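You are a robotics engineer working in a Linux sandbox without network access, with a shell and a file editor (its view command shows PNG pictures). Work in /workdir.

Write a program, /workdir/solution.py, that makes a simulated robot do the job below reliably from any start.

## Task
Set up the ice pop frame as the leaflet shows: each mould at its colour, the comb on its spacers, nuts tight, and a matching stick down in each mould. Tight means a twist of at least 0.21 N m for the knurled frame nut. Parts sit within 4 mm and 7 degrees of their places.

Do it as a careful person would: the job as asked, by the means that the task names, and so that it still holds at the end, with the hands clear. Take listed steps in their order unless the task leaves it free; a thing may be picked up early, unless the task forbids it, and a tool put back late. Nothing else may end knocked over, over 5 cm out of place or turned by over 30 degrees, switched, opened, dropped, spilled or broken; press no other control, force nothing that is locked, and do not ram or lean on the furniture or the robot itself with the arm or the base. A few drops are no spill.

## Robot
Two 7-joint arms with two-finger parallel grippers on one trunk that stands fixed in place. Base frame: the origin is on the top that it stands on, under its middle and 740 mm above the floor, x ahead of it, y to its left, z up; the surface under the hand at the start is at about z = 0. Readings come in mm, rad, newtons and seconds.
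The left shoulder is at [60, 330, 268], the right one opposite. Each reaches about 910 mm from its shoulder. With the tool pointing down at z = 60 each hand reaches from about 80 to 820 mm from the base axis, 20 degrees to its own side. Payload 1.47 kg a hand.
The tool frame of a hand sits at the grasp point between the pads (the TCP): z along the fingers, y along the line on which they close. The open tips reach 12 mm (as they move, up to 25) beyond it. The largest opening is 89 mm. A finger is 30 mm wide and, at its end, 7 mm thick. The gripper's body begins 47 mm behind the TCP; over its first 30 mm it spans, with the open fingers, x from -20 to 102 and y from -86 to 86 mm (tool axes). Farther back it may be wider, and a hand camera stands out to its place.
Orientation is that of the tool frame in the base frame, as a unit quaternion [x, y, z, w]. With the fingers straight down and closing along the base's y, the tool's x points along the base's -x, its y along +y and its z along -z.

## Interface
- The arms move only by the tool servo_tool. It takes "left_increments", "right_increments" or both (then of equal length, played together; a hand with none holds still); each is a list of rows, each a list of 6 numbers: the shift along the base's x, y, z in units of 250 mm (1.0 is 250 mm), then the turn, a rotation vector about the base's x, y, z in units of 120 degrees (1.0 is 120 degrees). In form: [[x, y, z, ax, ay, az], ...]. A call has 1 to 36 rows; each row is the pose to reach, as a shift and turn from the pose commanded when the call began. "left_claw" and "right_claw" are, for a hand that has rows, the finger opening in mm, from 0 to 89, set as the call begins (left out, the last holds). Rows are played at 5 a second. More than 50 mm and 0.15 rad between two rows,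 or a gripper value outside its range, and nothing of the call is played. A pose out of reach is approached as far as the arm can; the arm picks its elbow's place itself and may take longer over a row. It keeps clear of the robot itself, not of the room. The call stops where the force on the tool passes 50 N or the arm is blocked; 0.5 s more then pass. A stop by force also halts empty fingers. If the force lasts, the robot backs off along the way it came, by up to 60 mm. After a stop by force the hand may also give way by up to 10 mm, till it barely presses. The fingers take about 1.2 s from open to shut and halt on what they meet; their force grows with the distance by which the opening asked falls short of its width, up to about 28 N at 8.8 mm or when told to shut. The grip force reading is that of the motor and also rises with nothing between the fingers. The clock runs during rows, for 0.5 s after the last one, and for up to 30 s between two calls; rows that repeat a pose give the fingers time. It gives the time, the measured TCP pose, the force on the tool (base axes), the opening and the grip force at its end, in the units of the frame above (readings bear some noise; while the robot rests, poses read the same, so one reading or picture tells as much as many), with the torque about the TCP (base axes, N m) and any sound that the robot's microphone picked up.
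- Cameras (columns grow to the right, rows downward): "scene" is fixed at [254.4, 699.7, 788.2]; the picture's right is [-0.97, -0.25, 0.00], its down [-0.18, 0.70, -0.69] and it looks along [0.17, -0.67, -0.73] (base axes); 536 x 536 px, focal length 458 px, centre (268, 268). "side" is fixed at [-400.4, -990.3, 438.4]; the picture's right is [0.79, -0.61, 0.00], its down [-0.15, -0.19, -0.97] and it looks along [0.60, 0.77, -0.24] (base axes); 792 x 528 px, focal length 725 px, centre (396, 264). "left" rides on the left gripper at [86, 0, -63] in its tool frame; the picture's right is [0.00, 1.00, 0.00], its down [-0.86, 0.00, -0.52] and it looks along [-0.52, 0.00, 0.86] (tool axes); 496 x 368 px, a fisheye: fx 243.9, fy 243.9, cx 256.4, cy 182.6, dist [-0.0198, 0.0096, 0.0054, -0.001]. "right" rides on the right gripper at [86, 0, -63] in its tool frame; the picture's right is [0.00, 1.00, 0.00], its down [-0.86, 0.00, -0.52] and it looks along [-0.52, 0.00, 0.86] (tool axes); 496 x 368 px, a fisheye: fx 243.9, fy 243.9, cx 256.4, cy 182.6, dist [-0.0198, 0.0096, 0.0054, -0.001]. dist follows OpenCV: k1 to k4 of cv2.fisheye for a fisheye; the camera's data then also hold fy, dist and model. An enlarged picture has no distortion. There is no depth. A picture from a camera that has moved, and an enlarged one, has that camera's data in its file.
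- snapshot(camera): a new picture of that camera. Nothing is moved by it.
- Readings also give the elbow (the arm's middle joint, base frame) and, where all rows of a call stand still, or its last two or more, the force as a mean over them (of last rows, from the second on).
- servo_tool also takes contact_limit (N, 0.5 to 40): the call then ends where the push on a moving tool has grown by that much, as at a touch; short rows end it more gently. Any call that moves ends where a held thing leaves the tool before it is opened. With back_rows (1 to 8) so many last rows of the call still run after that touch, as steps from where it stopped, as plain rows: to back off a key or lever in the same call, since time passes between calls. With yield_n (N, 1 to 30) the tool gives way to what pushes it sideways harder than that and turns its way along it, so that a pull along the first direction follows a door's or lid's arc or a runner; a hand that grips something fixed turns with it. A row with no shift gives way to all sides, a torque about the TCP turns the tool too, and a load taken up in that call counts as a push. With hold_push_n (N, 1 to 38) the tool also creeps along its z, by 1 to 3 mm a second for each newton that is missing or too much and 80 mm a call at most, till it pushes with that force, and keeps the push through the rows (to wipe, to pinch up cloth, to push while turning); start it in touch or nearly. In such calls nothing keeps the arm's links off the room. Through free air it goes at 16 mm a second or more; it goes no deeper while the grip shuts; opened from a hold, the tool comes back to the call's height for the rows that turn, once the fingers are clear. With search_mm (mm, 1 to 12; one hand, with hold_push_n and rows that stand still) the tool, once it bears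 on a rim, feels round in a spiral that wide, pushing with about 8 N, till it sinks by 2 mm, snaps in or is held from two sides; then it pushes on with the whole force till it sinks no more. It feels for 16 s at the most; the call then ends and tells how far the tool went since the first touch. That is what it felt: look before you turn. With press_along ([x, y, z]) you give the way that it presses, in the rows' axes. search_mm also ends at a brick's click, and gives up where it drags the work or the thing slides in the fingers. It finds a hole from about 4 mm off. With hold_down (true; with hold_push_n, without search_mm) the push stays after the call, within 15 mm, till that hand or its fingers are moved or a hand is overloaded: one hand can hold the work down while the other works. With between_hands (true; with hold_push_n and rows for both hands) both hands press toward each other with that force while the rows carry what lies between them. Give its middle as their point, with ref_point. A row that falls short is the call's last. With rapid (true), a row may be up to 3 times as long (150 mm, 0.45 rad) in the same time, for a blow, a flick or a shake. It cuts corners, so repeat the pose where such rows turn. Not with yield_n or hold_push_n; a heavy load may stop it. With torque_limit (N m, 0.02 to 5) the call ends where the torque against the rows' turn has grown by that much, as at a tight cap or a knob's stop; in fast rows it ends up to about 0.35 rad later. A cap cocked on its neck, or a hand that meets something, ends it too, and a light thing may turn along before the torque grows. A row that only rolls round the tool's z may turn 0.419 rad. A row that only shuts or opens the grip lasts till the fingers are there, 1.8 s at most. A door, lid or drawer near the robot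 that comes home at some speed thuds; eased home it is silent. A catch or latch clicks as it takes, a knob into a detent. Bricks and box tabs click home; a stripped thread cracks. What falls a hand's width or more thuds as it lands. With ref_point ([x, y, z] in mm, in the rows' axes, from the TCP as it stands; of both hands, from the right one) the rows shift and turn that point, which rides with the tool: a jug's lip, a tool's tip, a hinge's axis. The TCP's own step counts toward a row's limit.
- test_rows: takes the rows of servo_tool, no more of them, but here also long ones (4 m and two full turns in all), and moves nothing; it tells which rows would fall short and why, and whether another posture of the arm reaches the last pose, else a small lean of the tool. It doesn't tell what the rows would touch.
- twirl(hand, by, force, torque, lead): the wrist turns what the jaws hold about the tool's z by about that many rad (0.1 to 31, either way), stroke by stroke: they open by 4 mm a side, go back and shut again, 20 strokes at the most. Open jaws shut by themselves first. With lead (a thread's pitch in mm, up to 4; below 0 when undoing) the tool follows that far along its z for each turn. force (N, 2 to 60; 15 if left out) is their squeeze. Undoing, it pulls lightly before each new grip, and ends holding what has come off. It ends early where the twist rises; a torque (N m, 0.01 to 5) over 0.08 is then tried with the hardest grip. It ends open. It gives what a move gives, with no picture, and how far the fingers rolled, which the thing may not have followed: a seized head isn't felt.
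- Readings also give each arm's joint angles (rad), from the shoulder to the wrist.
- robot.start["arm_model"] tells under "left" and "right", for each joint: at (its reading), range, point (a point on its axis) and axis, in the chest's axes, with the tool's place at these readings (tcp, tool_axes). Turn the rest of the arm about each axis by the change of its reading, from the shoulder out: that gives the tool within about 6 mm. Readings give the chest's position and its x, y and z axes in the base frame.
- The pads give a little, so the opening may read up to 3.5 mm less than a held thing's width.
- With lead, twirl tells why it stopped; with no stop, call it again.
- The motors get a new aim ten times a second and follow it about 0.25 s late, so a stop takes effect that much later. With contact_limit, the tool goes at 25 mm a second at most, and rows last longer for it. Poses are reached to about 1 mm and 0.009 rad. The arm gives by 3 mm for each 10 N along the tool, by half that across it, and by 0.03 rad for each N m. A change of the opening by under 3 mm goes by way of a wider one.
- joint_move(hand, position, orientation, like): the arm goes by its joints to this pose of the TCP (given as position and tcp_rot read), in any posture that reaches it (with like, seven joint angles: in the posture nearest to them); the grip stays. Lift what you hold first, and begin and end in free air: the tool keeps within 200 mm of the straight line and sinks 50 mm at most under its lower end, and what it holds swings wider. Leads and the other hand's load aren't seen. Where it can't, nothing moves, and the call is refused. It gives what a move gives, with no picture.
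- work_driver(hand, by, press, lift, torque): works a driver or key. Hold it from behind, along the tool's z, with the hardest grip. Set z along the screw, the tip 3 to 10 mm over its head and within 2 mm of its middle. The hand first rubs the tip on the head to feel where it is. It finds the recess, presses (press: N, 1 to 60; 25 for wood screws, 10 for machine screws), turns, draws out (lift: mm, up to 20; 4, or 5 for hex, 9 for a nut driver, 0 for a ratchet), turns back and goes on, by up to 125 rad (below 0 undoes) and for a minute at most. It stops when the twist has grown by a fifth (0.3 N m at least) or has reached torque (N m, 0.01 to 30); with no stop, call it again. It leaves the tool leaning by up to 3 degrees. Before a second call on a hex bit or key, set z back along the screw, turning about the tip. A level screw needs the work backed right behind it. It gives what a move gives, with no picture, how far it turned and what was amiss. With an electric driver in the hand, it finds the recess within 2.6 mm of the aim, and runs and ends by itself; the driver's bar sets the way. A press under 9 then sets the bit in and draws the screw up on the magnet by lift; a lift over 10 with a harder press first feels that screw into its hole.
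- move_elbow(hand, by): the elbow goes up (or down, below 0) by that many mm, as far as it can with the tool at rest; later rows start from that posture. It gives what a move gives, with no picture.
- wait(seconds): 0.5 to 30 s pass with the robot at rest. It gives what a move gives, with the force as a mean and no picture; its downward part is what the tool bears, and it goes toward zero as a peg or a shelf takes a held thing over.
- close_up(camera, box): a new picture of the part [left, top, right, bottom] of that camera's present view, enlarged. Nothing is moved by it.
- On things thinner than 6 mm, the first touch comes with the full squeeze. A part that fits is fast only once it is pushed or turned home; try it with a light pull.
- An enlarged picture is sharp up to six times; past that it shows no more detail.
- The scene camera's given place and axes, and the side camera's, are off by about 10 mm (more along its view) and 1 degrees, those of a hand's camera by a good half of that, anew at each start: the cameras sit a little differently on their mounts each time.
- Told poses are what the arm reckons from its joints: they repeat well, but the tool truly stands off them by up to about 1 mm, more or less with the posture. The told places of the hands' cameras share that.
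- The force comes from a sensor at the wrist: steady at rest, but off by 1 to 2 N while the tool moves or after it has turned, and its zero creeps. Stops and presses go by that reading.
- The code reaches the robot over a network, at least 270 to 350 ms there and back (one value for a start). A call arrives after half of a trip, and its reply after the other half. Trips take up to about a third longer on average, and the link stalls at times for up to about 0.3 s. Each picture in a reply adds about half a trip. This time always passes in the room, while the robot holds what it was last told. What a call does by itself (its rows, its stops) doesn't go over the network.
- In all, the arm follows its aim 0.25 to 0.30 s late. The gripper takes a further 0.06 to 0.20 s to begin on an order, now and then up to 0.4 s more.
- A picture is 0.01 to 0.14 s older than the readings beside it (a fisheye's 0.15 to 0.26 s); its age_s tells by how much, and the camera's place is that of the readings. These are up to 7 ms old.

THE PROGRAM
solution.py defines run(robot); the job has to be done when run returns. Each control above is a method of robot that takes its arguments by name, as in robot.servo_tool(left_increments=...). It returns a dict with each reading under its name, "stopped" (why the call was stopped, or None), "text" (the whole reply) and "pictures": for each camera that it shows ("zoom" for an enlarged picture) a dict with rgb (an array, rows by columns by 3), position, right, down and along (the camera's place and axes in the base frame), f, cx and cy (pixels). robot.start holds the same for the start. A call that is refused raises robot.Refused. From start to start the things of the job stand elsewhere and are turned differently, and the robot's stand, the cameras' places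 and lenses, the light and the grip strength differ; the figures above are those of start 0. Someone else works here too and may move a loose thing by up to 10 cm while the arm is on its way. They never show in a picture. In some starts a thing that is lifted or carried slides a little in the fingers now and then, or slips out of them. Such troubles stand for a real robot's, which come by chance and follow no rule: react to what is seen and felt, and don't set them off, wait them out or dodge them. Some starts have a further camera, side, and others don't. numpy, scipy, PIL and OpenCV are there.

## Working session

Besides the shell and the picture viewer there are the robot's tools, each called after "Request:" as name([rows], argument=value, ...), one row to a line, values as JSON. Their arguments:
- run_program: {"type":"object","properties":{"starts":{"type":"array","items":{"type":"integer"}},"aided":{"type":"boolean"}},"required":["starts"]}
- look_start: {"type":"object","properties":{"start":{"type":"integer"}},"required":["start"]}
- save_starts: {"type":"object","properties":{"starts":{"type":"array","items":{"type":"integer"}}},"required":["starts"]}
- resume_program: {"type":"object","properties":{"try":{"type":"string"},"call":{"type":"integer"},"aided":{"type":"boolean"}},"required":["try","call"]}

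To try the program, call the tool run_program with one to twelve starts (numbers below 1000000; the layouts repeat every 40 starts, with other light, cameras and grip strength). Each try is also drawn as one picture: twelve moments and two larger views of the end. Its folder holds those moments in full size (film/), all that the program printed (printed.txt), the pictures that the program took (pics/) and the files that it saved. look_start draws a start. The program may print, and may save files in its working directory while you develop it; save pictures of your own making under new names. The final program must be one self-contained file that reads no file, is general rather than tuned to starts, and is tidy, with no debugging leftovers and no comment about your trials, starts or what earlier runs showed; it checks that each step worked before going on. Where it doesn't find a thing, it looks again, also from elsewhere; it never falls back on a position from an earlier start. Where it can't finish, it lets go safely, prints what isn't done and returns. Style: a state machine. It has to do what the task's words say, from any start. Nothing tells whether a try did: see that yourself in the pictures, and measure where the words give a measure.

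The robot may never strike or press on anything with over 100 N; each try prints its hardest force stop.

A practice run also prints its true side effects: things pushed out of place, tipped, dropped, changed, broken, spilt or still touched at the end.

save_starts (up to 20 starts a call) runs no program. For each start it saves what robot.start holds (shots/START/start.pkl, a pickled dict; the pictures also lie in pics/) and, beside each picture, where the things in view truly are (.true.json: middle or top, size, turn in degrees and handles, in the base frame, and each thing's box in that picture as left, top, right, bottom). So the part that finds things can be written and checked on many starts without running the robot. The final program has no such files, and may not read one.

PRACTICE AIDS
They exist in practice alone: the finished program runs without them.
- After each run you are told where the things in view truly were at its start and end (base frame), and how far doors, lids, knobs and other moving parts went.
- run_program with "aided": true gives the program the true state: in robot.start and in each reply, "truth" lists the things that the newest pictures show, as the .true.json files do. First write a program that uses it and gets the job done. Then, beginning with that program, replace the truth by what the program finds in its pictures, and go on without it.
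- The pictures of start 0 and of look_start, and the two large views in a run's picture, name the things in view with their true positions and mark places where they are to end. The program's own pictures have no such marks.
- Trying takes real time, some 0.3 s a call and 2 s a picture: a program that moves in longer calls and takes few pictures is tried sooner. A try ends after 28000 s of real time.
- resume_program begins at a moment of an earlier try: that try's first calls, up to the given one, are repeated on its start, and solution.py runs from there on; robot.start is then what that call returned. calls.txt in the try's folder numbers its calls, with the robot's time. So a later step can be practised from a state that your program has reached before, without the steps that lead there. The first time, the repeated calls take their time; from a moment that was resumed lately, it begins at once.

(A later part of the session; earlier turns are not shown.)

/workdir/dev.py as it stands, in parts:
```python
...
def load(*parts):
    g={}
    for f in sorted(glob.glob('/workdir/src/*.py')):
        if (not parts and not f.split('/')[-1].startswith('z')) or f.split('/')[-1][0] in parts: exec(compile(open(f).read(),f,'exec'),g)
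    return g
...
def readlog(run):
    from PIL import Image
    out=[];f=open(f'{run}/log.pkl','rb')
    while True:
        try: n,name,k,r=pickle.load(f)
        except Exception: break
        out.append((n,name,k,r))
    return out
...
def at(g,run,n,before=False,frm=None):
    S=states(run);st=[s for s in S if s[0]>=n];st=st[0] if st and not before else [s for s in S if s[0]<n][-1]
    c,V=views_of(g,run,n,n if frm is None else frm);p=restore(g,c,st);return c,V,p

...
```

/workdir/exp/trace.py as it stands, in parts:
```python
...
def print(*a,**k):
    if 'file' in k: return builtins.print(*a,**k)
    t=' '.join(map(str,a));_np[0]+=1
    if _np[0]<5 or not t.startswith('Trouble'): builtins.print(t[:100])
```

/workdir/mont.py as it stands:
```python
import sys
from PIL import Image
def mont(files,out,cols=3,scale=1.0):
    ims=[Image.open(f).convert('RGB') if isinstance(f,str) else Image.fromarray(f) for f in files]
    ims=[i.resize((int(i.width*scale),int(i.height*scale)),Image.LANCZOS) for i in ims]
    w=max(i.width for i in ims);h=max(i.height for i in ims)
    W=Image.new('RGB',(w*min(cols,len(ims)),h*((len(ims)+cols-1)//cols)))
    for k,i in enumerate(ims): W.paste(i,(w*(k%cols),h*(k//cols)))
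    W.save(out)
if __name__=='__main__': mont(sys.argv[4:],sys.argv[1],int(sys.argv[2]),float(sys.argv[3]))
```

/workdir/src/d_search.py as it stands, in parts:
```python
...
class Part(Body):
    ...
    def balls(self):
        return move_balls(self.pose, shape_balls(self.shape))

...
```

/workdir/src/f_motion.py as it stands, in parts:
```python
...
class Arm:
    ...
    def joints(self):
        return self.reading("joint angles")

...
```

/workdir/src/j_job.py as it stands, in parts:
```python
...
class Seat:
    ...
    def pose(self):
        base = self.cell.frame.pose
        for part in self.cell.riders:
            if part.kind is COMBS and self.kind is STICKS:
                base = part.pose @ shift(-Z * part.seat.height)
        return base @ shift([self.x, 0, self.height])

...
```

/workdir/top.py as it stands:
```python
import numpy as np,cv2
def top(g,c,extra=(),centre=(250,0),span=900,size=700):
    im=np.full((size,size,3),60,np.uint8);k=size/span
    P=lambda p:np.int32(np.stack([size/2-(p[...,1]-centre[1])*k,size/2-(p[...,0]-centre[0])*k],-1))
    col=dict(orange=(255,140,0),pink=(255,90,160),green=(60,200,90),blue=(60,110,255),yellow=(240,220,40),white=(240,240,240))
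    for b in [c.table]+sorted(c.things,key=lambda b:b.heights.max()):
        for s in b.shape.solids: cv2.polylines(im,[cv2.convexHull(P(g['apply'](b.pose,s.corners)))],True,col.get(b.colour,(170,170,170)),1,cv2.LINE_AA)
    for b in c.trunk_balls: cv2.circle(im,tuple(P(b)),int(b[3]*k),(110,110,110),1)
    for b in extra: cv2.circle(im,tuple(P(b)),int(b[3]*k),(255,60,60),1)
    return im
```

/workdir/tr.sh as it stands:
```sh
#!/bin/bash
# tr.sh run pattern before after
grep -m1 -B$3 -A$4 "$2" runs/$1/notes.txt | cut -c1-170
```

Request:
run_program(starts=[228,232,233,236,237,239,240,241,242,245,247,249])

```text
start 228: the program ran to its end; ended at 992 s after 417 calls; force stops 0; side effects: none; picture: runs/039_start228/film.png
truly, at the start (base frame, mm): ice pop frame middle [355.0, -49.0, 65.0], turned -88.0 degrees; orange pop mould middle [391.0, 287.0, 50.0], turned -91.0 degrees; pink pop mould middle [304.0, 228.0, 50.0], turned -91.0 degrees; green pop mould middle [371.0, 445.0, 42.0], turned -152.0 degrees; orange pop mould middle [305.0, 288.0, 50.0], turned -91.0 degrees; green pop mould middle [390.0, 227.0, 50.0], turned -91.0 degrees; pink pop mould middle [548.0, 322.0, 42.0], turned -5.0 degrees; orange pop stick middle [363.0, -407.0, 62.0], turned -89.0 degrees; pink pop stick middle [422.0, -358.0, 62.0], turned -89.0 degrees; green pop stick middle [423.0, -406.0, 62.0], turned -89.0 degrees; orange pop stick middle [422.0, -310.0, 62.0], turned -89.0 degrees; green pop stick middle [362.0, -311.0, 62.0], turned -89.0 degrees; pink pop stick middle [362.0, -359.0, 62.0], turned -89.0 degrees; stick comb middle [181.0, -21.0, 6.0], turned -76.0 degrees; spacer middle [238.0, 243.0, 11.0], turned -84.0 degrees; spacer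 middle [275.0, -362.0, 11.0], turned 155.0 degrees
truly, at the end (base frame, mm): ice pop frame middle [355.0, -49.0, 65.0], turned -88.0 degrees; orange pop mould middle [356.0, -74.0, 52.0], turned -88.0 degrees; pink pop mould middle [360.0, -169.0, 52.0], turned -88.0 degrees; green pop mould middle [355.0, -25.0, 52.0], turned -88.0 degrees; orange pop mould middle [351.0, 70.0, 52.0], turned -88.0 degrees; green pop mould middle [358.0, -121.0, 52.0], turned -88.0 degrees; pink pop mould middle [353.0, 22.0, 52.0], turned -88.0 degrees; orange pop stick middle [357.0, -74.0, 96.0], turned -88.0 degrees; pink pop stick middle [360.0, -170.0, 96.0], turned -88.0 degrees; green pop stick middle [359.0, -122.0, 96.0], turned -88.0 degrees; orange pop stick middle [351.0, 70.0, 96.0], turned -88.0 degrees; green pop stick middle [355.0, -26.0, 96.0], turned -88.0 degrees; pink pop stick middle [353.0, 22.0, 96.0], turned -88.0 degrees; stick comb middle [356.0, -50.0, 108.0], turned -88.0 degrees; spacer middle [349.0, 121.0, 91.0], turned -53.0 degrees; spacer middle [362.0, -219.0, 91.0], turned -180.0 degrees
The frame is set up.
t 991.1 calls 417

start 232: the program ran to its end; ended at 954 s after 414 calls; force stops 0; side effects: none; picture: runs/039_start232/film.png
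truly, at the start (base frame, mm): ice pop frame middle [372.0, -41.0, 65.0], turned -88.0 degrees; orange pop mould middle [403.0, 285.0, 50.0], turned -90.0 degrees; pink pop mould middle [317.0, 172.0, 44.0], turned 104.0 degrees; green pop mould middle [391.0, 462.0, 42.0], turned 155.0 degrees; orange pop mould middle [317.0, 285.0, 50.0], turned -90.0 degrees; green pop mould middle [509.0, 177.0, 42.0], turned 97.0 degrees; pink pop mould middle [518.0, 350.0, 42.0], turned -156.0 degrees; orange pop stick middle [293.0, -385.0, 62.0], turned -103.0 degrees; pink pop stick middle [362.0, -352.0, 62.0], turned -103.0 degrees; green pop stick middle [351.0, -399.0, 62.0], turned -103.0 degrees; orange pop stick middle [373.0, -306.0, 62.0], turned -103.0 degrees; green pop stick middle [315.0, -292.0, 62.0], turned -103.0 degrees; pink pop stick middle [304.0, -339.0, 62.0], turned -103.0 degrees; stick comb middle [193.0, -14.0, 6.0], turned -90.0 degrees; spacer middle [284.0, 100.0, 11.0], turned -78.0 degrees; spacer middle [267.0, -190.0, 11.0], turned -161.0 degrees
truly, at the end (base frame, mm): ice pop frame middle [372.0, -41.0, 65.0], turned -88.0 degrees; orange pop mould middle [374.0, -66.0, 52.0], turned -88.0 degrees; pink pop mould middle [376.0, -161.0, 52.0], turned 92.0 degrees; green pop mould middle [373.0, -17.0, 52.0], turned 92.0 degrees; orange pop mould middle [370.0, 78.0, 52.0], turned -88.0 degrees; green pop mould middle [374.0, -113.0, 52.0], turned 92.0 degrees; pink pop mould middle [371.0, 31.0, 52.0], turned -88.0 degrees; orange pop stick middle [374.0, -65.0, 96.0], turned -88.0 degrees; pink pop stick middle [377.0, -160.0, 96.0], turned -88.0 degrees; green pop stick middle [375.0, -112.0, 96.0], turned -88.0 degrees; orange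 pop stick middle [370.0, 80.0, 96.0], turned -88.0 degrees; green pop stick middle [373.0, -16.0, 96.0], turned -88.0 degrees; pink pop stick middle [371.0, 32.0, 96.0], turned -88.0 degrees; stick comb middle [374.0, -40.0, 108.0], turned -88.0 degrees; spacer middle [369.0, 129.0, 91.0], turned -72.0 degrees; spacer middle [378.0, -211.0, 91.0], turned -147.0 degrees
The frame is set up.
t 953.2 calls 414

start 233: the program ran to its end; ended at 1102 s after 476 calls; force stops 0; side effects: none; picture: runs/039_start233/film.png
truly, at the start (base frame, mm): ice pop frame middle [291.0, 153.0, 65.0], turned -133.0 degrees; orange pop mould middle [557.0, 341.0, 50.0], turned -135.0 degrees; pink pop mould middle [401.0, 467.0, 13.0], turned 109.0 degrees; green pop mould middle [689.0, 373.0, 42.0], turned -64.0 degrees; orange pop mould middle [496.0, 402.0, 50.0], turned -135.0 degrees; green pop mould middle [482.0, 211.0, 42.0], turned -17.0 degrees; pink pop mould middle [635.0, 265.0, 42.0], turned 102.0 degrees; orange pop stick middle [83.0, -160.0, 62.0], turned -129.0 degrees; pink pop stick middle [160.0, -160.0, 62.0], turned -129.0 degrees; green pop stick middle [130.0, -197.0, 62.0], turned -129.0 degrees; orange pop stick middle [190.0, -123.0, 62.0], turned -129.0 degrees; green pop stick middle [144.0, -85.0, 62.0], turned -129.0 degrees; pink pop stick middle [113.0, -122.0, 62.0], turned -129.0 degrees; stick comb middle [202.0, 195.0, 6.0], turned -133.0 degrees; spacer middle [209.0, 426.0, 11.0], turned -125.0 degrees; spacer middle [97.0, 199.0, 11.0], turned -152.0 degrees
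truly, at the end (base frame, mm): ice pop frame middle [291.0, 153.0, 65.0], turned -133.0 degrees; orange pop mould middle [276.0, 134.0, 52.0], turned -133.0 degrees; pink pop mould middle [210.0, 65.0, 52.0], turned -133.0 degrees; green pop mould middle [309.0, 170.0, 52.0], turned -133.0 degrees; orange pop mould middle [374.0, 238.0, 52.0], turned -133.0 degrees; green pop mould middle [242.0, 99.0, 52.0], turned 47.0 degrees; pink pop mould middle [341.0, 204.0, 52.0], turned 46.0 degrees; orange pop stick middle [276.0, 135.0, 96.0], turned -133.0 degrees; pink pop stick middle [342.0, 205.0, 96.0], turned -133.0 degrees; green pop stick middle [243.0, 100.0, 96.0], turned -133.0 degrees; orange pop stick middle [375.0, 240.0, 96.0], turned -133.0 degrees; green pop stick middle [309.0, 171.0, 96.0], turned -133.0 degrees; pink pop stick middle [210.0, 65.0, 96.0], turned -133.0 degrees; stick comb middle [292.0, 153.0, 108.0], turned -133.0 degrees; spacer middle [409.0, 276.0, 91.0], turned -90.0 degrees; spacer middle [175.0, 29.0, 91.0], turned -173.0 degrees
Trouble in 'approach': the left hand fell short
The frame is set up.
t 1101.2 calls 476

start 236: the program ran to its end; ended at 1101 s after 504 calls; force stops 0; side effects: none; picture: runs/039_start236/film.png
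truly, at the start (base frame, mm): ice pop frame middle [407.0, 138.0, 65.0], turned -141.0 degrees; orange pop mould middle [628.0, 341.0, 50.0], turned -135.0 degrees; pink pop mould middle [525.0, 359.0, 50.0], turned -135.0 degrees; green pop mould middle [563.0, 531.0, 42.0], turned 31.0 degrees; orange pop mould middle [567.0, 402.0, 50.0], turned -135.0 degrees; green pop mould middle [586.0, 298.0, 50.0], turned -135.0 degrees; pink pop mould middle [767.0, 424.0, 42.0], turned -91.0 degrees; orange pop stick middle [138.0, -127.0, 62.0], turned -105.0 degrees; pink pop stick middle [209.0, -96.0, 62.0], turned -105.0 degrees; green pop stick middle [196.0, -142.0, 62.0], turned -105.0 degrees; orange pop stick middle [221.0, -50.0, 62.0], turned -105.0 degrees; green pop stick middle [163.0, -34.0, 62.0], turned -105.0 degrees; pink pop stick middle [151.0, -80.0, 62.0], turned -105.0 degrees; stick comb middle [306.0, 211.0, 6.0], turned -139.0 degrees; spacer middle [355.0, 402.0, 11.0], turned -170.0 degrees; spacer middle [79.0, 53.0, 11.0], turned 65.0 degrees
truly, at the end (base frame, mm): ice pop frame middle [407.0, 137.0, 65.0], turned -141.0 degrees; orange pop mould middle [502.0, 212.0, 52.0], turned -141.0 degrees; pink pop mould middle [315.0, 62.0, 52.0], turned -141.0 degrees; green pop mould middle [427.0, 152.0, 52.0], turned 39.0 degrees; orange pop mould middle [389.0, 122.0, 52.0], turned -141.0 degrees; green pop mould middle [352.0, 91.0, 52.0], turned -141.0 degrees; pink pop mould middle [464.0, 182.0, 52.0], turned -141.0 degrees; orange pop stick middle [389.0, 122.0, 96.0], turned -141.0 degrees; pink pop stick middle [465.0, 182.0, 96.0], turned -141.0 degrees; green pop stick middle [352.0, 93.0, 96.0], turned -142.0 degrees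; orange pop stick middle [503.0, 212.0, 96.0], turned -142.0 degrees; green pop stick middle [427.0, 152.0, 96.0], turned -142.0 degrees; pink pop stick middle [315.0, 62.0, 96.0], turned -142.0 degrees; stick comb middle [408.0, 137.0, 108.0], turned -142.0 degrees; spacer middle [541.0, 243.0, 91.0], turned -138.0 degrees; spacer middle [274.0, 30.0, 91.0], turned 32.0 degrees
Trouble in 'carry': the pink mould slipped out of the fingers
Trouble in 'choose': no pink mould is in sight
Trouble in 'carry': the yellow nut slipped out of the fingers
The frame is set up.
t 1100.1 calls 504

start 237: the program ran to its end; ended at 1083 s after 474 calls; force stops 0; side effects: none; picture: runs/039_start237/film.png
truly, at the start (base frame, mm): ice pop frame middle [314.0, -63.0, 65.0], turned -89.0 degrees; orange pop mould middle [397.0, 253.0, 50.0], turned -88.0 degrees; pink pop mould middle [313.0, 191.0, 50.0], turned -88.0 degrees; green pop mould middle [191.0, 342.0, 13.0], turned 174.0 degrees; orange pop mould middle [311.0, 251.0, 50.0], turned -88.0 degrees; green pop mould middle [399.0, 193.0, 50.0], turned -88.0 degrees; pink pop mould middle [497.0, 367.0, 13.0], turned 21.0 degrees; orange pop stick middle [315.0, -480.0, 62.0], turned -63.0 degrees; pink pop stick middle [347.0, -410.0, 62.0], turned -63.0 degrees; green pop stick middle [369.0, -453.0, 62.0], turned -63.0 degrees; orange pop stick middle [326.0, -367.0, 62.0], turned -63.0 degrees; green pop stick middle [272.0, -394.0, 62.0], turned -63.0 degrees; pink pop stick middle [294.0, -437.0, 62.0], turned -63.0 degrees; stick comb middle [217.0, -74.0, 6.0], turned -87.0 degrees; spacer middle [133.0, 11.0, 11.0], turned -70.0 degrees; spacer middle [154.0, -271.0, 11.0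], turned -129.0 degrees
truly, at the end (base frame, mm): ice pop frame middle [314.0, -63.0, 65.0], turned -89.0 degrees; orange pop mould middle [312.0, 57.0, 52.0], turned -89.0 degrees; pink pop mould middle [316.0, -183.0, 52.0], turned -89.0 degrees; green pop mould middle [315.0, -39.0, 52.0], turned -89.0 degrees; orange pop mould middle [315.0, -86.0, 52.0], turned -89.0 degrees; green pop mould middle [316.0, -135.0, 52.0], turned -89.0 degrees; pink pop mould middle [313.0, 9.0, 52.0], turned -89.0 degrees; orange pop stick middle [315.0, -87.0, 96.0], turned -89.0 degrees; pink pop stick middle [313.0, 9.0, 96.0], turned -89.0 degrees; green pop stick middle [316.0, -134.0, 96.0], turned -89.0 degrees; orange pop stick middle [312.0, 57.0, 96.0], turned -89.0 degrees; green pop stick middle [314.0, -39.0, 96.0], turned -89.0 degrees; pink pop stick middle [317.0, -183.0, 96.0], turned -89.0 degrees; stick comb middle [315.0, -62.0, 108.0], turned -89.0 degrees; spacer middle [311.0, 107.0, 91.0], turned -57.0 degrees; spacer middle [317.0, -233.0, 91.0], turned -135.0 degrees
The frame is set up.
t 1082.8 calls 474

start 239: the program ran to its end; ended at 942 s after 409 calls; force stops 0; side effects: none; picture: runs/039_start239/film.png
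truly, at the start (base frame, mm): ice pop frame middle [399.0, -231.0, 65.0], turned -102.0 degrees; orange pop mould middle [391.0, 96.0, 50.0], turned -75.0 degrees; pink pop mould middle [323.0, 16.0, 50.0], turned -75.0 degrees; green pop mould middle [292.0, 132.0, 50.0], turned -75.0 degrees; orange pop mould middle [308.0, 74.0, 50.0], turned -75.0 degrees; green pop mould middle [406.0, 38.0, 50.0], turned -75.0 degrees; pink pop mould middle [375.0, 154.0, 50.0], turned -75.0 degrees; orange pop stick middle [272.0, -588.0, 62.0], turned -94.0 degrees; pink pop stick middle [335.0, -544.0, 62.0], turned -94.0 degrees; green pop stick middle [332.0, -592.0, 62.0], turned -94.0 degrees; orange pop stick middle [338.0, -496.0, 62.0], turned -94.0 degrees; green pop stick middle [278.0, -492.0, 62.0], turned -94.0 degrees; pink pop stick middle [275.0, -540.0, 62.0], turned -94.0 degrees; stick comb middle [239.0, -250.0, 6.0], turned -87.0 degrees; spacer middle [108.0, -103.0, 11.0], turned 126.0 degrees; spacer middle [118.0, -412.0, 11.0], turned 115.0 degrees
truly, at the end (base frame, mm): ice pop frame middle [399.0, -231.0, 65.0], turned -102.0 degrees; orange pop mould middle [425.0, -114.0, 52.0], turned -102.0 degrees; pink pop mould middle [376.0, -349.0, 52.0], turned -102.0 degrees; green pop mould middle [406.0, -209.0, 52.0], turned -102.0 degrees; orange pop mould middle [395.0, -256.0, 52.0], turned -102.0 degrees; green pop mould middle [386.0, -303.0, 52.0], turned -102.0 degrees; pink pop mould middle [415.0, -162.0, 52.0], turned -102.0 degrees; orange pop stick middle [395.0, -256.0, 96.0], turned -102.0 degrees; pink pop stick middle [415.0, -162.0, 96.0], turned -102.0 degrees; green pop stick middle [386.0, -302.0, 96.0], turned -102.0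 degrees; orange pop stick middle [424.0, -115.0, 96.0], turned -102.0 degrees; green pop stick middle [405.0, -209.0, 96.0], turned -102.0 degrees; pink pop stick middle [376.0, -350.0, 96.0], turned -102.0 degrees; stick comb middle [400.0, -232.0, 108.0], turned -102.0 degrees; spacer middle [435.0, -65.0, 91.0], turned 66.0 degrees; spacer middle [366.0, -398.0, 91.0], turned 110.0 degrees
The frame is set up.
t 941.5 calls 409

start 240: the program ran to its end; ended at 960 s after 419 calls; force stops 0; side effects: none; picture: runs/039_start240/film.png
truly, at the start (base frame, mm): ice pop frame middle [396.0, -80.0, 65.0], turned -102.0 degrees; orange pop mould middle [505.0, 233.0, 42.0], turned 9.0 degrees; pink pop mould middle [317.0, 175.0, 50.0], turned -90.0 degrees; green pop mould middle [283.0, 400.0, 13.0], turned -83.0 degrees; orange pop mould middle [317.0, 235.0, 50.0], turned -90.0 degrees; green pop mould middle [403.0, 175.0, 50.0], turned -90.0 degrees; pink pop mould middle [587.0, 281.0, 42.0], turned 158.0 degrees; orange pop stick middle [356.0, -421.0, 62.0], turned -96.0 degrees; pink pop stick middle [421.0, -380.0, 62.0], turned -96.0 degrees; green pop stick middle [416.0, -428.0, 62.0], turned -96.0 degrees; orange pop stick middle [427.0, -332.0, 62.0], turned -96.0 degrees; green pop stick middle [367.0, -326.0, 62.0], turned -96.0 degrees; pink pop stick middle [362.0, -374.0, 62.0], turned -96.0 degrees; stick comb middle [203.0, -82.0, 6.0], turned -86.0 degrees; spacer middle [230.0, 174.0, 11.0], turned -50.0 degrees; spacer middle [274.0, -171.0, 11.0], turned -34.0 degrees
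truly, at the end (base frame, mm): ice pop frame middle [396.0, -80.0, 65.0], turned -102.0 degrees; orange pop mould middle [422.0, 37.0, 52.0], turned 78.0 degrees; pink pop mould middle [372.0, -197.0, 52.0], turned -102.0 degrees; green pop mould middle [402.0, -57.0, 52.0], turned 78.0 degrees; orange pop mould middle [392.0, -104.0, 52.0], turned -102.0 degrees; green pop mould middle [383.0, -151.0, 52.0], turned -102.0 degrees; pink pop mould middle [412.0, -10.0, 52.0], turned 78.0 degrees; orange pop stick middle [392.0, -103.0, 96.0], turned -102.0 degrees; pink pop stick middle [411.0, -9.0, 96.0], turned -102.0 degrees; green pop stick middle [382.0, -149.0, 96.0], turned -102.0 degrees; orange pop stick middle [421.0, 38.0, 96.0], turned -102.0 degrees; green pop stick middle [401.0, -56.0, 96.0], turned -102.0 degrees; pink pop stick middle [372.0, -197.0, 96.0], turned -102.0 degrees; stick comb middle [396.0, -79.0, 108.0], turned -102.0 degrees; spacer middle [432.0, 87.0, 91.0], turned -41.0 degrees; spacer middle [363.0, -246.0, 91.0], turned -4.0 degrees
The frame is set up.
t 959.1 calls 419

start 241: the program ran to its end; ended at 944 s after 416 calls; force stops 0; side effects: none; picture: runs/039_start241/film.png
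truly, at the start (base frame, mm): ice pop frame middle [370.0, 38.0, 65.0], turned -81.0 degrees; orange pop mould middle [403.0, 335.0, 50.0], turned -90.0 degrees; pink pop mould middle [317.0, 275.0, 50.0], turned -90.0 degrees; green pop mould middle [216.0, 362.0, 42.0], turned 17.0 degrees; orange pop mould middle [317.0, 335.0, 50.0], turned -90.0 degrees; green pop mould middle [403.0, 275.0, 50.0], turned -90.0 degrees; pink pop mould middle [416.0, 486.0, 42.0], turned 177.0 degrees; orange pop stick middle [353.0, -348.0, 62.0], turned -79.0 degrees; pink pop stick middle [403.0, -289.0, 62.0], turned -79.0 degrees; green pop stick middle [412.0, -336.0, 62.0], turned -79.0 degrees; orange pop stick middle [393.0, -242.0, 62.0], turned -79.0 degrees; green pop stick middle [334.0, -254.0, 62.0], turned -79.0 degrees; pink pop stick middle [344.0, -301.0, 62.0], turned -79.0 degrees; stick comb middle [252.0, 1.0, 6.0], turned -92.0 degrees; spacer middle [183.0, 129.0, 11.0], turned 16.0 degrees; spacer middle [168.0, -256.0, 11.0], turned -73.0 degrees
truly, at the end (base frame, mm): ice pop frame middle [370.0, 38.0, 65.0], turned -81.0 degrees; orange pop mould middle [375.0, 14.0, 52.0], turned -81.0 degrees; pink pop mould middle [390.0, -81.0, 52.0], turned -81.0 degrees; green pop mould middle [368.0, 62.0, 52.0], turned 99.0 degrees; orange pop mould middle [353.0, 156.0, 52.0], turned -81.0 degrees; green pop mould middle [382.0, -34.0, 52.0], turned -81.0 degrees; pink pop mould middle [360.0, 109.0, 52.0], turned 99.0 degrees; orange pop stick middle [375.0, 15.0, 96.0], turned -81.0 degrees; pink pop stick middle [361.0, 110.0, 96.0], turned -81.0 degrees; green pop stick middle [382.0, -32.0, 96.0], turned -81.0 degrees; orange pop stick middle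 [354.0, 157.0, 96.0], turned -81.0 degrees; green pop stick middle [368.0, 63.0, 96.0], turned -81.0 degrees; pink pop stick middle [390.0, -80.0, 96.0], turned -81.0 degrees; stick comb middle [371.0, 39.0, 108.0], turned -81.0 degrees; spacer middle [345.0, 206.0, 91.0], turned 22.0 degrees; spacer middle [397.0, -130.0, 91.0], turned -27.0 degrees
The frame is set up.
t 943.0 calls 416

start 242: the program ran to its end; ended at 1016 s after 455 calls; force stops 0; side effects: none; picture: runs/039_start242/film.png
truly, at the start (base frame, mm): ice pop frame middle [391.0, 76.0, 65.0], turned -102.0 degrees; orange pop mould middle [403.0, 385.0, 50.0], turned -90.0 degrees; pink pop mould middle [237.0, 302.0, 13.0], turned -172.0 degrees; green pop mould middle [206.0, 550.0, 42.0], turned 177.0 degrees; orange pop mould middle [317.0, 385.0, 50.0], turned -90.0 degrees; green pop mould middle [403.0, 325.0, 50.0], turned -90.0 degrees; pink pop mould middle [563.0, 405.0, 42.0], turned -6.0 degrees; orange pop stick middle [289.0, -299.0, 62.0], turned -77.0 degrees; pink pop stick middle [337.0, -238.0, 62.0], turned -77.0 degrees; green pop stick middle [348.0, -285.0, 62.0], turned -77.0 degrees; orange pop stick middle [326.0, -191.0, 62.0], turned -77.0 degrees; green pop stick middle [267.0, -205.0, 62.0], turned -77.0 degrees; pink pop stick middle [278.0, -252.0, 62.0], turned -77.0 degrees; stick comb middle [243.0, 64.0, 6.0], turned -90.0 degrees; spacer middle [187.0, 186.0, 11.0], turned -70.0 degrees; spacer middle [122.0, -42.0, 11.0], turned -140.0 degrees
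truly, at the end (base frame, mm): ice pop frame middle [391.0, 76.0, 65.0], turned -102.0 degrees; orange pop mould middle [416.0, 193.0, 52.0], turned -102.0 degrees; pink pop mould middle [367.0, -41.0, 52.0], turned -102.0 degrees; green pop mould middle [397.0, 100.0, 52.0], turned 78.0 degrees; orange pop mould middle [387.0, 53.0, 52.0], turned -102.0 degrees; green pop mould middle [377.0, 6.0, 52.0], turned -102.0 degrees; pink pop mould middle [407.0, 147.0, 52.0], turned 78.0 degrees; orange pop stick middle [387.0, 53.0, 96.0], turned -102.0 degrees; pink pop stick middle [407.0, 146.0, 96.0], turned -102.0 degrees; green pop stick middle [378.0, 6.0, 96.0], turned -102.0 degrees; orange pop stick middle [416.0, 193.0, 96.0], turned -102.0 degrees; green pop stick middle [397.0, 100.0, 96.0], turned -102.0 degrees; pink pop stick middle [368.0, -42.0, 96.0], turned -102.0 degrees; stick comb middle [392.0, 76.0, 108.0], turned -102.0 degrees; spacer middle [426.0, 243.0, 91.0], turned -66.0 degrees; spacer middle [356.0, -90.0, 91.0], turned -167.0 degrees
Trouble in 'lift': the blue comb slipped out of the fingers
The frame is set up.
t 1015.3 calls 455

start 245: the program ran to its end; ended at 1070 s after 466 calls; force stops 0; side effects: none; picture: runs/039_start245/film.png
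truly, at the start (base frame, mm): ice pop frame middle [307.0, 120.0, 65.0], turned -143.0 degrees; orange pop mould middle [559.0, 360.0, 50.0], turned -131.0 degrees; pink pop mould middle [455.0, 371.0, 50.0], turned -131.0 degrees; green pop mould middle [642.0, 502.0, 42.0], turned 83.0 degrees; orange pop mould middle [495.0, 416.0, 50.0], turned -131.0 degrees; green pop mould middle [520.0, 315.0, 50.0], turned -131.0 degrees; pink pop mould middle [674.0, 268.0, 42.0], turned -142.0 degrees; orange pop stick middle [69.0, -173.0, 62.0], turned -118.0 degrees; pink pop stick middle [144.0, -159.0, 62.0], turned -118.0 degrees; green pop stick middle [121.0, -201.0, 62.0], turned -118.0 degrees; orange pop stick middle [167.0, -117.0, 62.0], turned -118.0 degrees; green pop stick middle [114.0, -88.0, 62.0], turned -118.0 degrees; pink pop stick middle [92.0, -130.0, 62.0], turned -118.0 degrees; stick comb middle [236.0, 202.0, 6.0], turned -134.0 degrees; spacer middle [375.0, 462.0, 11.0], turned 35.0 degrees; spacer middle [-4.0, 153.0, 11.0], turned 28.0 degrees
truly, at the end (base frame, mm): ice pop frame middle [307.0, 120.0, 65.0], turned -143.0 degrees; orange pop mould middle [404.0, 191.0, 52.0], turned -143.0 degrees; pink pop mould middle [213.0, 46.0, 52.0], turned -143.0 degrees; green pop mould middle [328.0, 134.0, 52.0], turned 37.0 degrees; orange pop mould middle [290.0, 104.0, 52.0], turned -143.0 degrees; green pop mould middle [251.0, 75.0, 52.0], turned -143.0 degrees; pink pop mould middle [366.0, 163.0, 52.0], turned -143.0 degrees; orange pop stick middle [290.0, 104.0, 96.0], turned -143.0 degrees; pink pop stick middle [366.0, 163.0, 96.0], turned -143.0 degrees; green pop stick middle [252.0, 76.0, 96.0], turned -143.0 degrees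; orange pop stick middle [404.0, 192.0, 96.0], turned -143.0 degrees; green pop stick middle [328.0, 134.0, 96.0], turned -143.0 degrees; pink pop stick middle [213.0, 46.0, 96.0], turned -143.0 degrees; stick comb middle [309.0, 119.0, 108.0], turned -143.0 degrees; spacer middle [443.0, 221.0, 91.0], turned -14.0 degrees; spacer middle [173.0, 16.0, 91.0], turned 76.0 degrees
Trouble in 'approach': the yellow nut isn't where it was
The frame is set up.
t 1069.1 calls 466

start 247: the program ran to its end; ended at 1100 s after 473 calls; force stops 0; side effects: none; picture: runs/039_start247/film.png
truly, at the start (base frame, mm): ice pop frame middle [361.0, 0.0, 65.0], turned 95.0 degrees; orange pop mould middle [386.0, 313.0, 50.0], turned -89.0 degrees; pink pop mould middle [301.0, 253.0, 50.0], turned -89.0 degrees; green pop mould middle [253.0, 511.0, 42.0], turned 33.0 degrees; orange pop mould middle [300.0, 313.0, 50.0], turned -89.0 degrees; green pop mould middle [387.0, 253.0, 50.0], turned -89.0 degrees; pink pop mould middle [371.0, 453.0, 42.0], turned 112.0 degrees; orange pop stick middle [385.0, -336.0, 62.0], turned -94.0 degrees; pink pop stick middle [448.0, -292.0, 62.0], turned -94.0 degrees; green pop stick middle [445.0, -340.0, 62.0], turned -94.0 degrees; orange pop stick middle [451.0, -244.0, 62.0], turned -94.0 degrees; green pop stick middle [391.0, -241.0, 62.0], turned -94.0 degrees; pink pop stick middle [388.0, -289.0, 62.0], turned -94.0 degrees; stick comb middle [250.0, 20.0, 6.0], turned -90.0 degrees; spacer middle [200.0, 175.0, 11.0], turned 148.0 degrees; spacer middle [193.0, -32.0, 11.0], turned 157.0 degrees
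truly, at the end (base frame, mm): ice pop frame middle [361.0, 0.0, 65.0], turned 95.0 degrees; orange pop mould middle [370.0, -121.0, 52.0], turned -85.0 degrees; pink pop mould middle [365.0, -71.0, 52.0], turned -85.0 degrees; green pop mould middle [353.0, 71.0, 52.0], turned 95.0 degrees; orange pop mould middle [358.0, 23.0, 52.0], turned -85.0 degrees; green pop mould middle [362.0, -25.0, 52.0], turned -85.0 degrees; pink pop mould middle [350.0, 119.0, 52.0], turned 95.0 degrees; orange pop stick middle [370.0, -121.0, 96.0], turned -85.0 degrees; pink pop stick middle [366.0, -73.0, 96.0], turned -85.0 degrees; green pop stick middle [362.0, -25.0, 96.0], turned -85.0 degrees; orange pop stick middle [357.0, 23.0, 96.0], turned -85.0 degrees; green pop stick middle [354.0, 71.0, 96.0], turned -85.0 degrees; pink pop stick middle [350.0, 118.0, 96.0], turned -85.0 degrees; stick comb middle [360.0, -1.0, 108.0], turned 95.0 degrees; spacer middle [345.0, 169.0, 91.0], turned 172.0 degrees; spacer middle [373.0, -170.0, 91.0], turned -180.0 degrees
The frame is set up.
t 1099.2 calls 473

start 249: the program ran to its end; ended at 1103 s after 484 calls; force stops 0; side effects: none; picture: runs/039_start249/film.png
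truly, at the start (base frame, mm): ice pop frame middle [395.0, 35.0, 65.0], turned -83.0 degrees; orange pop mould middle [403.0, 335.0, 50.0], turned -90.0 degrees; pink pop mould middle [201.0, 223.0, 13.0], turned 13.0 degrees; green pop mould middle [317.0, 395.0, 50.0], turned -90.0 degrees; orange pop mould middle [317.0, 335.0, 50.0], turned -90.0 degrees; green pop mould middle [403.0, 275.0, 50.0], turned -90.0 degrees; pink pop mould middle [503.0, 372.0, 42.0], turned 34.0 degrees; orange pop stick middle [356.0, -347.0, 62.0], turned -115.0 degrees; pink pop stick middle [431.0, -330.0, 62.0], turned -115.0 degrees; green pop stick middle [410.0, -373.0, 62.0], turned -115.0 degrees; orange pop stick middle [451.0, -286.0, 62.0], turned -115.0 degrees; green pop stick middle [397.0, -261.0, 62.0], turned -115.0 degrees; pink pop stick middle [377.0, -304.0, 62.0], turned -115.0 degrees; stick comb middle [231.0, 11.0, 6.0], turned -93.0 degrees; spacer middle [47.0, 159.0, 11.0], turned -70.0 degrees; spacer middle [87.0, -52.0, 11.0], turned 87.0 degrees
truly, at the end (base frame, mm): ice pop frame middle [394.0, 35.0, 65.0], turned -83.0 degrees; orange pop mould middle [399.0, 12.0, 52.0], turned -83.0 degrees; pink pop mould middle [411.0, -84.0, 52.0], turned 98.0 degrees; green pop mould middle [392.0, 59.0, 52.0], turned -83.0 degrees; orange pop mould middle [380.0, 154.0, 52.0], turned -83.0 degrees; green pop mould middle [405.0, -36.0, 52.0], turned -82.0 degrees; pink pop mould middle [386.0, 106.0, 52.0], turned 98.0 degrees; orange pop stick middle [398.0, 12.0, 96.0], turned -82.0 degrees; pink pop stick middle [411.0, -82.0, 96.0], turned -82.0 degrees; green pop stick middle [405.0, -34.0, 96.0], turned -82.0 degrees; orange pop stick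 middle [380.0, 155.0, 96.0], turned -82.0 degrees; green pop stick middle [392.0, 60.0, 96.0], turned -82.0 degrees; pink pop stick middle [386.0, 108.0, 96.0], turned -83.0 degrees; stick comb middle [396.0, 36.0, 108.0], turned -83.0 degrees; spacer middle [373.0, 204.0, 91.0], turned -134.0 degrees; spacer middle [417.0, -133.0, 91.0], turned 28.0 degrees
Trouble in 'carry': stopped in row 13 (left hand): the arm was blocked (arm near the other arm); the
Trouble in 'redirect': stopped in row 4 (left hand): the arm was blocked (arm near the other arm); t
Trouble in 'redirect': stopped in row 2 (left hand): the arm was blocked (arm near the other arm); t
The frame is set up.
t 1102.3 calls 484
```

```bash
cd /workdir && cp -r src bak/src9; ./tr.sh 039_start249 "blocked" 4 22 | grep -v "TROUBLE travel"; ./tr.sh 039_start233 "fell short" 3 3
```

```text
290   636     refit yellow nut [-0.2 -0.1 0.0|-0.0 0.0 0.0] 0.89
290   636 == yellow nut (190.0 366.4 0.0|0.0 0.0 177.3) right w28/42 p-10 r0 cost 6.0 -> yellow nut at -170 mm cpu 0.4
297   652     refit yellow nut [-1.7 0.8 0.0|-0.0 0.0 0.0] 0.68
299   658   grip 26.0 [ 0.3  0.  -0.1]
303   664 stopped servo_tool stopped in row 13 (left hand): the arm was blocked (arm near the other arm); the commanded pose is now the measured one
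303   664 TROUBLE carry stopped in row 13 (left hand): the arm was blocked (arm near the other arm); the commanded pose is now the measured one
304   667   recover cpu 0.0
308   671 stopped servo_tool stopped in row 4 (left hand): the arm was blocked (arm near the other arm); the commanded pose is now the measured one
308   671 TROUBLE redirect stopped in row 4 (left hand): the arm was blocked (arm near the other arm); the commanded pose is now the measured one
309   673   recover cpu 0.0
313   677 stopped servo_tool stopped in row 2 (left hand): the arm was blocked (arm near the other arm); the commanded pose is now the measured one
313   677 TROUBLE redirect stopped in row 2 (left hand): the arm was blocked (arm near the other arm); the commanded pose is now the measured one
314   679   recover cpu 0.0
324   691     load [-0.3 -0.0 -0.4|-0.0 -0.5 0.0] 0.91 262
325   695   lower [0.1 0.3 -0.2|0.3 0.1 -0.1] [-0.2 -0.2  0.8] [ 0.05 -0.04 -0.01]
328   698     refit yellow nut [1.0 -0.3 0.0|0.0 0.0 -0.0] 0.77
328   698 == yellow nut (210.7 207.8 0.0|-0.0 -0.0 150.0) left w28/42 p-10 r0 cost 3.2 -> yellow nut at -170 mm cpu 1.0
335   711     refit yellow nut [0.7 -1.1 0.0|0.0 0.0 -0.0] 0.86
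337   717   grip 26.0 [0.2 0.5 0.7]
344   723     load [0.1 -0.1 0.1|0.1 -0.2 -0.0] 0.91 268
344   723     frame True [0.7 -0.6 0.3|-0.0 0.0 -0.1] 0.91 151
345   728 stopped servo_tool stopped in row 7 (left hand): the force on the tool changed by as much as was asked; the commanded pose now lies on the row's line, as far al
345   728   lower [-0.3 0.5 -0.5|0.2 0.1 0.1] [0.4 0.2 0.5] [0.05 0.08 0.02]
348   731     frame True [-0.4 -0.3 -0.1|-0.0 0.0 0.1] 0.96 80
209   368 == blue comb (218.5 256.9 0.0|0.0 -0.0 -133.1) right w36/50 p0 r0 cost 3.8 -> blue comb at +0 mm cpu 0.0
212   378 REFUSED joint_move it found no way there; nothing moved
215   381 REFUSED joint_move it found no way there; nothing moved
217   384 TROUBLE travel the left hand fell short
217   384 TROUBLE approach the left hand fell short
233   411     frame True [1.0 -0.3 0.3|-0.0 -0.0 -0.1] 0.93 1328
233   411   recover cpu 1.2
```

```bash
cd /workdir && cat > d52.py <<'E'
from dev import *
import sys
from top import top
g=load();globals().update(g)
run=sys.argv[1];ims=[]
for n in map(int,sys.argv[2:]):
    c,V,p=at(g,run,n);a,b=c.arms
    A,B=a.balls(a.joints),b.balls(b.joints);D=distance.cdist(A[:,:3],B[:,:3])-A[:,3:]-B[:,3];i,j=np.unravel_index(D.argmin(),D.shape)
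    print(n,'L',a.joints.round(2),a.pose[:3,3].round(),'R',b.joints.round(2),'gap %.0f'%D.min(),i,len(A),A[i].round(),j,B[j].round())
    ims.append(top(g,c,np.vstack([A,B]),(150,100),1300,450))
mont(ims,'v/a.png',4,1)
E
python3 d52.py runs/039_start249 299 303 308 313; python3 d52.py runs/034_start89 397 401;  python3 d52.py runs/039_start249 299 303 308 313 >/dev/null; python3 lg.py runs/039_start249 291 303 | cut -c1-130
```

```text
299 L [-0.2  -0.    0.2   1.9   0.    1.24 -0.4 ] [538. 330. 278.] R [ 1.13  1.21  0.48  0.8  -0.3   1.21  1.56] gap 48 0 97 [ 74. 261. 268.  55.] 13 [223. 285. 273.  48.]
303 L [-0.68 -0.   -0.33  1.9   0.    1.24 -0.4 ] [314. 734. 277.] R [ 1.14  1.18  0.48  0.78 -0.29  1.26  1.56] gap 20 0 97 [104. 275. 268.  55.] 13 [223. 286. 298.  48.]
308 L [-0.67  0.05 -0.34  1.6   0.02  1.48 -0.41] [328. 745. 363.] R [ 1.14  1.18  0.48  0.78 -0.29  1.25  1.56] gap 20 0 97 [104. 275. 268.  55.] 13 [223. 286. 297.  48.]
313 L [-0.67  0.05 -0.34  1.61  0.02  1.48 -0.41] [328. 744. 360.] R [ 1.14  1.18  0.48  0.78 -0.29  1.25  1.56] gap 20 0 97 [103. 275. 268.  55.] 13 [223. 286. 297.  48.]
397 L [ 0.05 -0.   -0.05  1.91  0.    1.23 -1.04] [538. 330. 277.] R [ 1.15  1.22  0.45  0.77 -0.26  1.23  1.52] gap 64 0 97 [ 56. 260. 268.  55.] 13 [221. 287. 274.  48.]
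401 L [-0.67 -0.   -0.76  1.9   0.    1.24 -1.04] [131. 802. 278.] R [ 1.16  1.19  0.45  0.76 -0.26  1.27  1.52] gap 20 0 97 [103. 275. 268.  55.] 13 [222. 287. 298.  48.]
291 test_rows left 
292 644.7 servo_tool left {} rows 31 err [-0.  -0.7  0.6] [ 0.2 -0.1 -0.1] pos [537.8, 329.4, 277.7] F [-0.3, 0.0, -0.7] M [-0.01,
293 646.0 joint_move left {}  pos [537.8, 329.8, 277.6] F [0.1, -0.4, -0.6] M [0.05, 0.02, 0.01] g 34.4 0.0 
294 test_rows right 
295 651.5 servo_tool right {} rows 17 err [0.7 0.3 0.3] [ 0.3 -0.1  0.2] pos [201.2, 365.8, 72.3] F [-0.8, 0.5, 0.5] M [-0.08, -0.
296 test_rows right 
297 close_up right 
298 656.1 servo_tool right {'contact_limit': 5} rows 4 err [-0.6 -1.2 -1.1] [-0.2 -0.   0.1] pos [191.3, 366.2, 28.6] F [0.2, 0.1,
299 657.8 servo_tool right {'right_claw': 0.0} rows 1 err [0.  0.1 0.2] [0. 0. 0.] pos [191.3, 366.3, 28.8] F [0.3, 0.0, -0.1] M [
300 test_rows right 
301 660.3 servo_tool right {'contact_limit': 8} rows 3 err [-0.4  0.7 -0.1] [0. 0. 0.] pos [190.9, 367.0, 53.7] F [-0.1, -0.5, -0.
302 test_rows left 
303 664.3 servo_tool left {} rows 32 err [7.031e+02 2.408e+02 5.000e-01] [ 1.000e-01 -3.000e-01 -1.023e+02] pos [314.0, 734.5, 277
```

View /workdir/v/a.png

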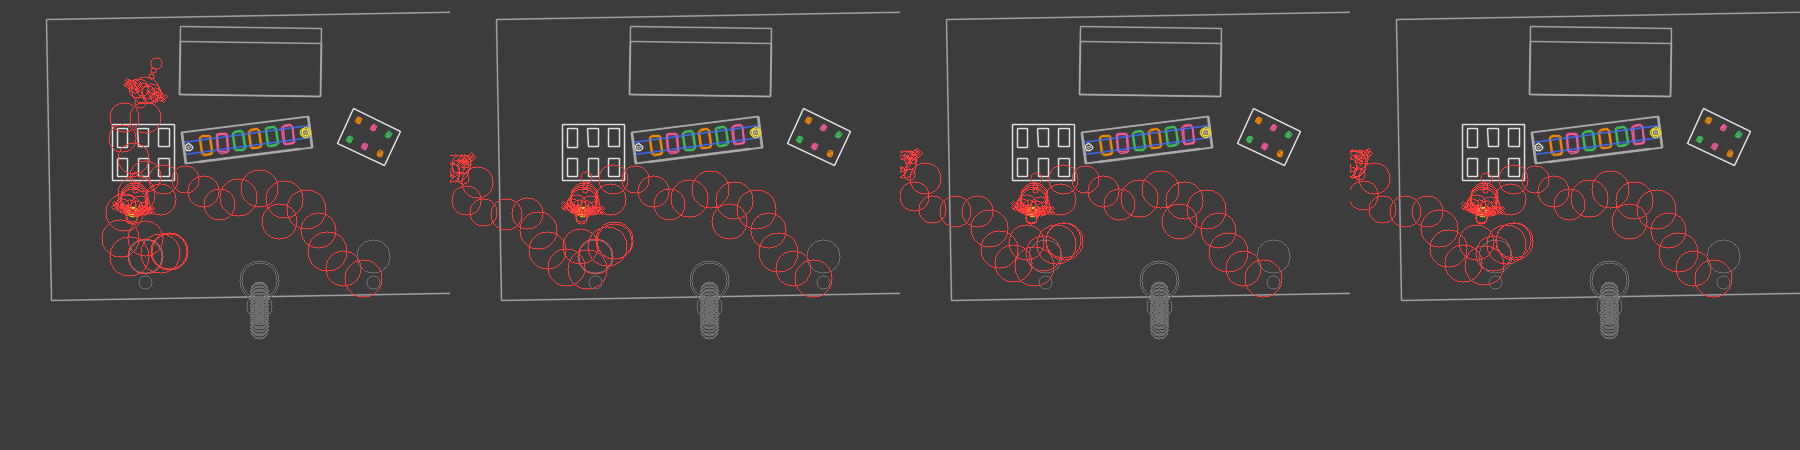

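```bash
cd /workdir && python3 d52.py runs/039_start233 209 211 213 214 216 217 | cut -c1-90; python3 lg.py runs/039_start233 210 218 400 | cut -c1-330 | grep -v "^ *t:" ; python3 - <<'E'
from dev import *
for n,name,k,r in readlog('runs/039_start233'):
    if name=='joint_move' and 209<n<218: print(n,np.round(k['like'],2),np.round(k['position']))
E
sed -n 1,55p src/e_arm.py
```

```text
209 L [-2.05  0.3  -0.06  1.19  0.02  1.65  0.7 ] [-214.  806.  387.] R [ 1.18  0.76  0.28
211 L [-2.08  0.32  2.99  1.3  -0.05  2.16  0.76] [250. 126. 570.] R [ 1.18  0.76  0.28  1
213 L [-2.08  0.32  2.99  1.3  -0.05  2.16  0.76] [250. 126. 570.] R [ 1.18  0.76  0.28  1
214 L [-2.07  0.34  3.06  1.32 -0.02  2.15  0.73] [219. 110. 570.] R [ 1.18  0.76  0.28  1
216 L [-2.07  0.34  3.06  1.32 -0.02  2.15  0.73] [220. 109. 569.] R [ 1.18  0.76  0.28  1
217 L [-2.06  0.34  3.06  1.32 -0.02  2.15  0.73] [216. 107. 569.] R [ 1.18  0.76  0.28  1
210 test_rows left 
211 378.5 servo_tool left {} rows 32 err [-0.6  0.  -0.1] [ 0.3 -0.2 -0. ] pos [249.5, 126.1, 569.7] F [0.5, 0.0, 0.1] M [0.0, 0.09, 0.01] g 34.0 0.0 
left_position: [249.5, 126.1, 569.7]
left_tcp_rot: [0.998, -0.064, -0.002, 0.0]
left_wrist_force: [0.5, 0.0, 0.1]
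left_moment: [0.0, 0.09, 0.01]
left_gripper_width: 34.0
left_gripper_force: 0.0
left_joint angles: [-2.075, 0.318, 2.99, 1.297, -0.054, 2.159, 0.763]
left_elbow: [46.9, 371.0, 563.0]
right_position: [215.7, 262.6, 69.4]
right_tcp_rot: [0.925, -0.366, 0.097, 0.039]
right_wrist_
212 joint_move REFUSED it found no way there; nothing moved
213 380.1 move_elbow left {'by': 300}  pos [249.6, 125.9, 569.5] F [0.1, 0.2, -0.2] M [-0.03, 0.01, 0.01] g 34.0 0.1 
left_position: [249.6, 125.9, 569.5]
left_tcp_rot: [0.998, -0.064, -0.003, 0.001]
left_wrist_force: [0.1, 0.2, -0.2]
left_moment: [-0.03, 0.01, 0.01]
left_gripper_width: 34.0
left_gripper_force: 0.1
left_joint angles: [-2.075, 0.318, 2.988, 1.297, -0.052, 2.159, 0.764]
left_elbow: [46.9, 371.0, 563.0]
left hand out of reach, approached as far as the arm can: row 1
right_position: [215.7, 
214 381.2 servo_tool left {} rows 1 err [0.  1.1 0.6] [-0.2 -0.2  0.1] pos [219.0, 109.6, 570.0] F [0.2, 0.0, -0.3] M [0.01, 0.03, 0.0] g 34.0 0.1 
left_position: [219.0, 109.6, 570.0]
left_tcp_rot: [0.992, -0.126, -0.001, 0.004]
left_wrist_force: [0.2, 0.0, -0.3]
left_moment: [0.01, 0.03, 0.0]
left_gripper_width: 34.0
left_gripper_force: 0.1
left_joint angles: [-2.068, 0.337, 3.06, 1.318, -0.023, 2.155, 0.731]
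left_elbow: [40.9, 374.0, 561.9]
right_position: [215.8, 262.7, 69.4]
right_tcp_rot: [0.925, -0.366, 0.097, 0.039]
right_wri
215 joint_move REFUSED it found no way there; nothing moved
216 382.8 move_elbow left {'by': 300}  pos [219.5, 109.3, 569.4] F [-0.1, -0.2, -0.1] M [0.02, -0.03, 0.01] g 34.0 0.0 
left_position: [219.5, 109.3, 569.4]
left_tcp_rot: [0.992, -0.126, -0.002, 0.005]
left_wrist_force: [-0.1, -0.2, -0.1]
left_moment: [0.02, -0.03, 0.01]
left_gripper_width: 34.0
left_gripper_force: 0.0
left_joint angles: [-2.068, 0.339, 3.058, 1.321, -0.021, 2.154, 0.73]
left_elbow: [40.9, 374.0, 561.9]
left hand out of reach, approached as far as the arm can: row 1
right_position: [215.7,
217 383.8 servo_tool left {} rows 1 err [28.8 11.8  1. ] [-0.3 -0.   6.3] pos [215.5, 107.3, 569.4] F [0.1, 0.0, -0.2] M [0.0, 0.0, 0.01] g 34.0 0.0 
left_position: [215.5, 107.3, 569.4]
left_tcp_rot: [0.991, -0.135, -0.002, 0.005]
left_wrist_force: [0.1, 0.0, -0.2]
left_moment: [0.0, 0.0, 0.01]
left_gripper_width: 34.0
left_gripper_force: 0.0
left_joint angles: [-2.059, 0.34, 3.063, 1.323, -0.019, 2.154, 0.728]
left_elbow: [41.0, 375.1, 562.1]
left hand out of reach, approached as far as the arm can: row 1 (row 1: the arm would meet t
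218 386.2 wait right {'seconds': 1.5}  pos [215.7, 262.7, 69.4] F [-0.2, 0.0, 0.0] M [0.01, -0.03, 0.0] g 40.9 0.0 
left_position: [215.6, 107.3, 569.4]
left_tcp_rot: [0.991, -0.135, -0.002, 0.005]
left_wrist_force: [0.0, 0.0, 0.1]
left_mean force: [0.11, 0.05, -0.13]
left_moment: [-0.01, -0.01, 0.01]
left_gripper_width: 34.0
left_gripper_force: 0.1
left_joint angles: [-2.059, 0.34, 3.063, 1.323, -0.019, 2.154, 0.728]
left_elbow: [41.0, 375.1, 562.1]
right_position: [215.7, 262.7, 69.4]
right_tcp_rot: 
212 [ 0.84 -0.31 -0.02  1.3   0.    2.16  0.7 ] [250. 126. 570.]
215 [ 0.97 -0.33 -0.02  1.32  0.    2.16  0.7 ] [219. 108. 569.]


# ---------------------------------------------------------------- the arms' kinematics

class Linkage:
    """One arm's joints: where they put the tool and the links, and which angles reach a pose."""

    def __init__(self, model, chest):
        self.told = np.array(model["at"])
        self.low, self.high = np.array(model["range"]).T
        self.points = apply(chest, model["point"])
        self.axes = unit(np.array(model["axis"]) @ chest[:3, :3].T)
        self.tool = shift(apply(chest, model["tcp"]))
        self.tool[:3, :3] = Rotation.from_matrix(chest[:3, :3] @ np.array(model["tool_axes"]).T).as_matrix()
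        self.cross = np.array([np.cross(np.eye(3), axis) for axis in self.axes])
        self.shoulder = self.points[0]
        self.sense = np.sign(self.axes[0, 2])

    def forward(self, joints):
        """The tool's pose, and a point on and the direction of each joint's axis."""
        change = (joints - self.told)[:, None, None]
        steps = np.tile(np.eye(4), (7, 1, 1))
        steps[:, :3, :3] += np.sin(change) * self.cross + (1 - np.cos(change)) * self.cross @ self.cross
        steps[:, :3, 3] = self.points - np.einsum("kij,kj->ki", steps[:, :3, :3], self.points)
        links = np.array(list(itertools.accumulate(steps, np.matmul)))
        points = np.einsum("kij,kj->ki", links[:, :3, :3], self.points) + links[:, :3, 3]
        return links[-1] @ self.tool, points, np.einsum("kij,kj->ki", links[:, :3, :3], self.axes)

    def follow(self, joints, pose, swivel=1.0):
        """The angles that reach this pose by the least change, or None. Without swivel the elbow keeps its side."""
        share = np.array([1, 1, swivel, 1, 1, 1, 1])
        for _ in range(25):
            tool, points, axes = self.forward(joints)
            error = np.r_[(pose[:3, 3] - tool[:3, 3]) / 300, cv2.Rodrigues(pose[:3, :3] @ tool[:3, :3].T)[0][:, 0]]
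            if np.abs(error).max() < 1e-3:
                inside = np.all((joints > self.low + 0.04) & (joints < self.high - 0.04))
                return joints if inside and norm(points[4] - points[1]) < 643 else None
            rates = np.r_[np.cross(axes, tool[:3, 3] - points).T / 300, axes.T] * share
            step = share * (rates.T @ np.linalg.solve(rates @ rates.T + 5e-4 * np.eye(6), error))
            joints = joints + step * min(1, 0.5 / np.abs(step).max())
        return None

    def posture(self, pose):
        """The angles for this pose with the elbow straight up, or None."""
        out = apply(pose, [0, 0, -247]) - self.shoulder
        if not 140 < norm(out) < 725:
            return None
        far = norm(out[:2])
        shoulder, elbow = np.interp(far, [190, 400, 720], [-1.1, 0, 1.1]), np.interp(far, [190, 400, 720], [3, 2.4, 0.8])
        joints = np.array([self.sense * heading(out), shoulder, 0, elbow, 0, np.pi - shoulder - elbow, 0])
        rest = self.forward(joints)[0][:3, :3].T @ pose[:3, :3]
        joints[6] = self.sense * np.arctan2(rest[1, 0] - rest[0, 1], rest[0, 0] + rest[1, 1])
        joints = self.follow(joints, pose, swivel=0.0)
        return joints if joints is not None and np.all(np.abs(joints[4:]) < [2.2, 2.45, 2.85]) else None
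```

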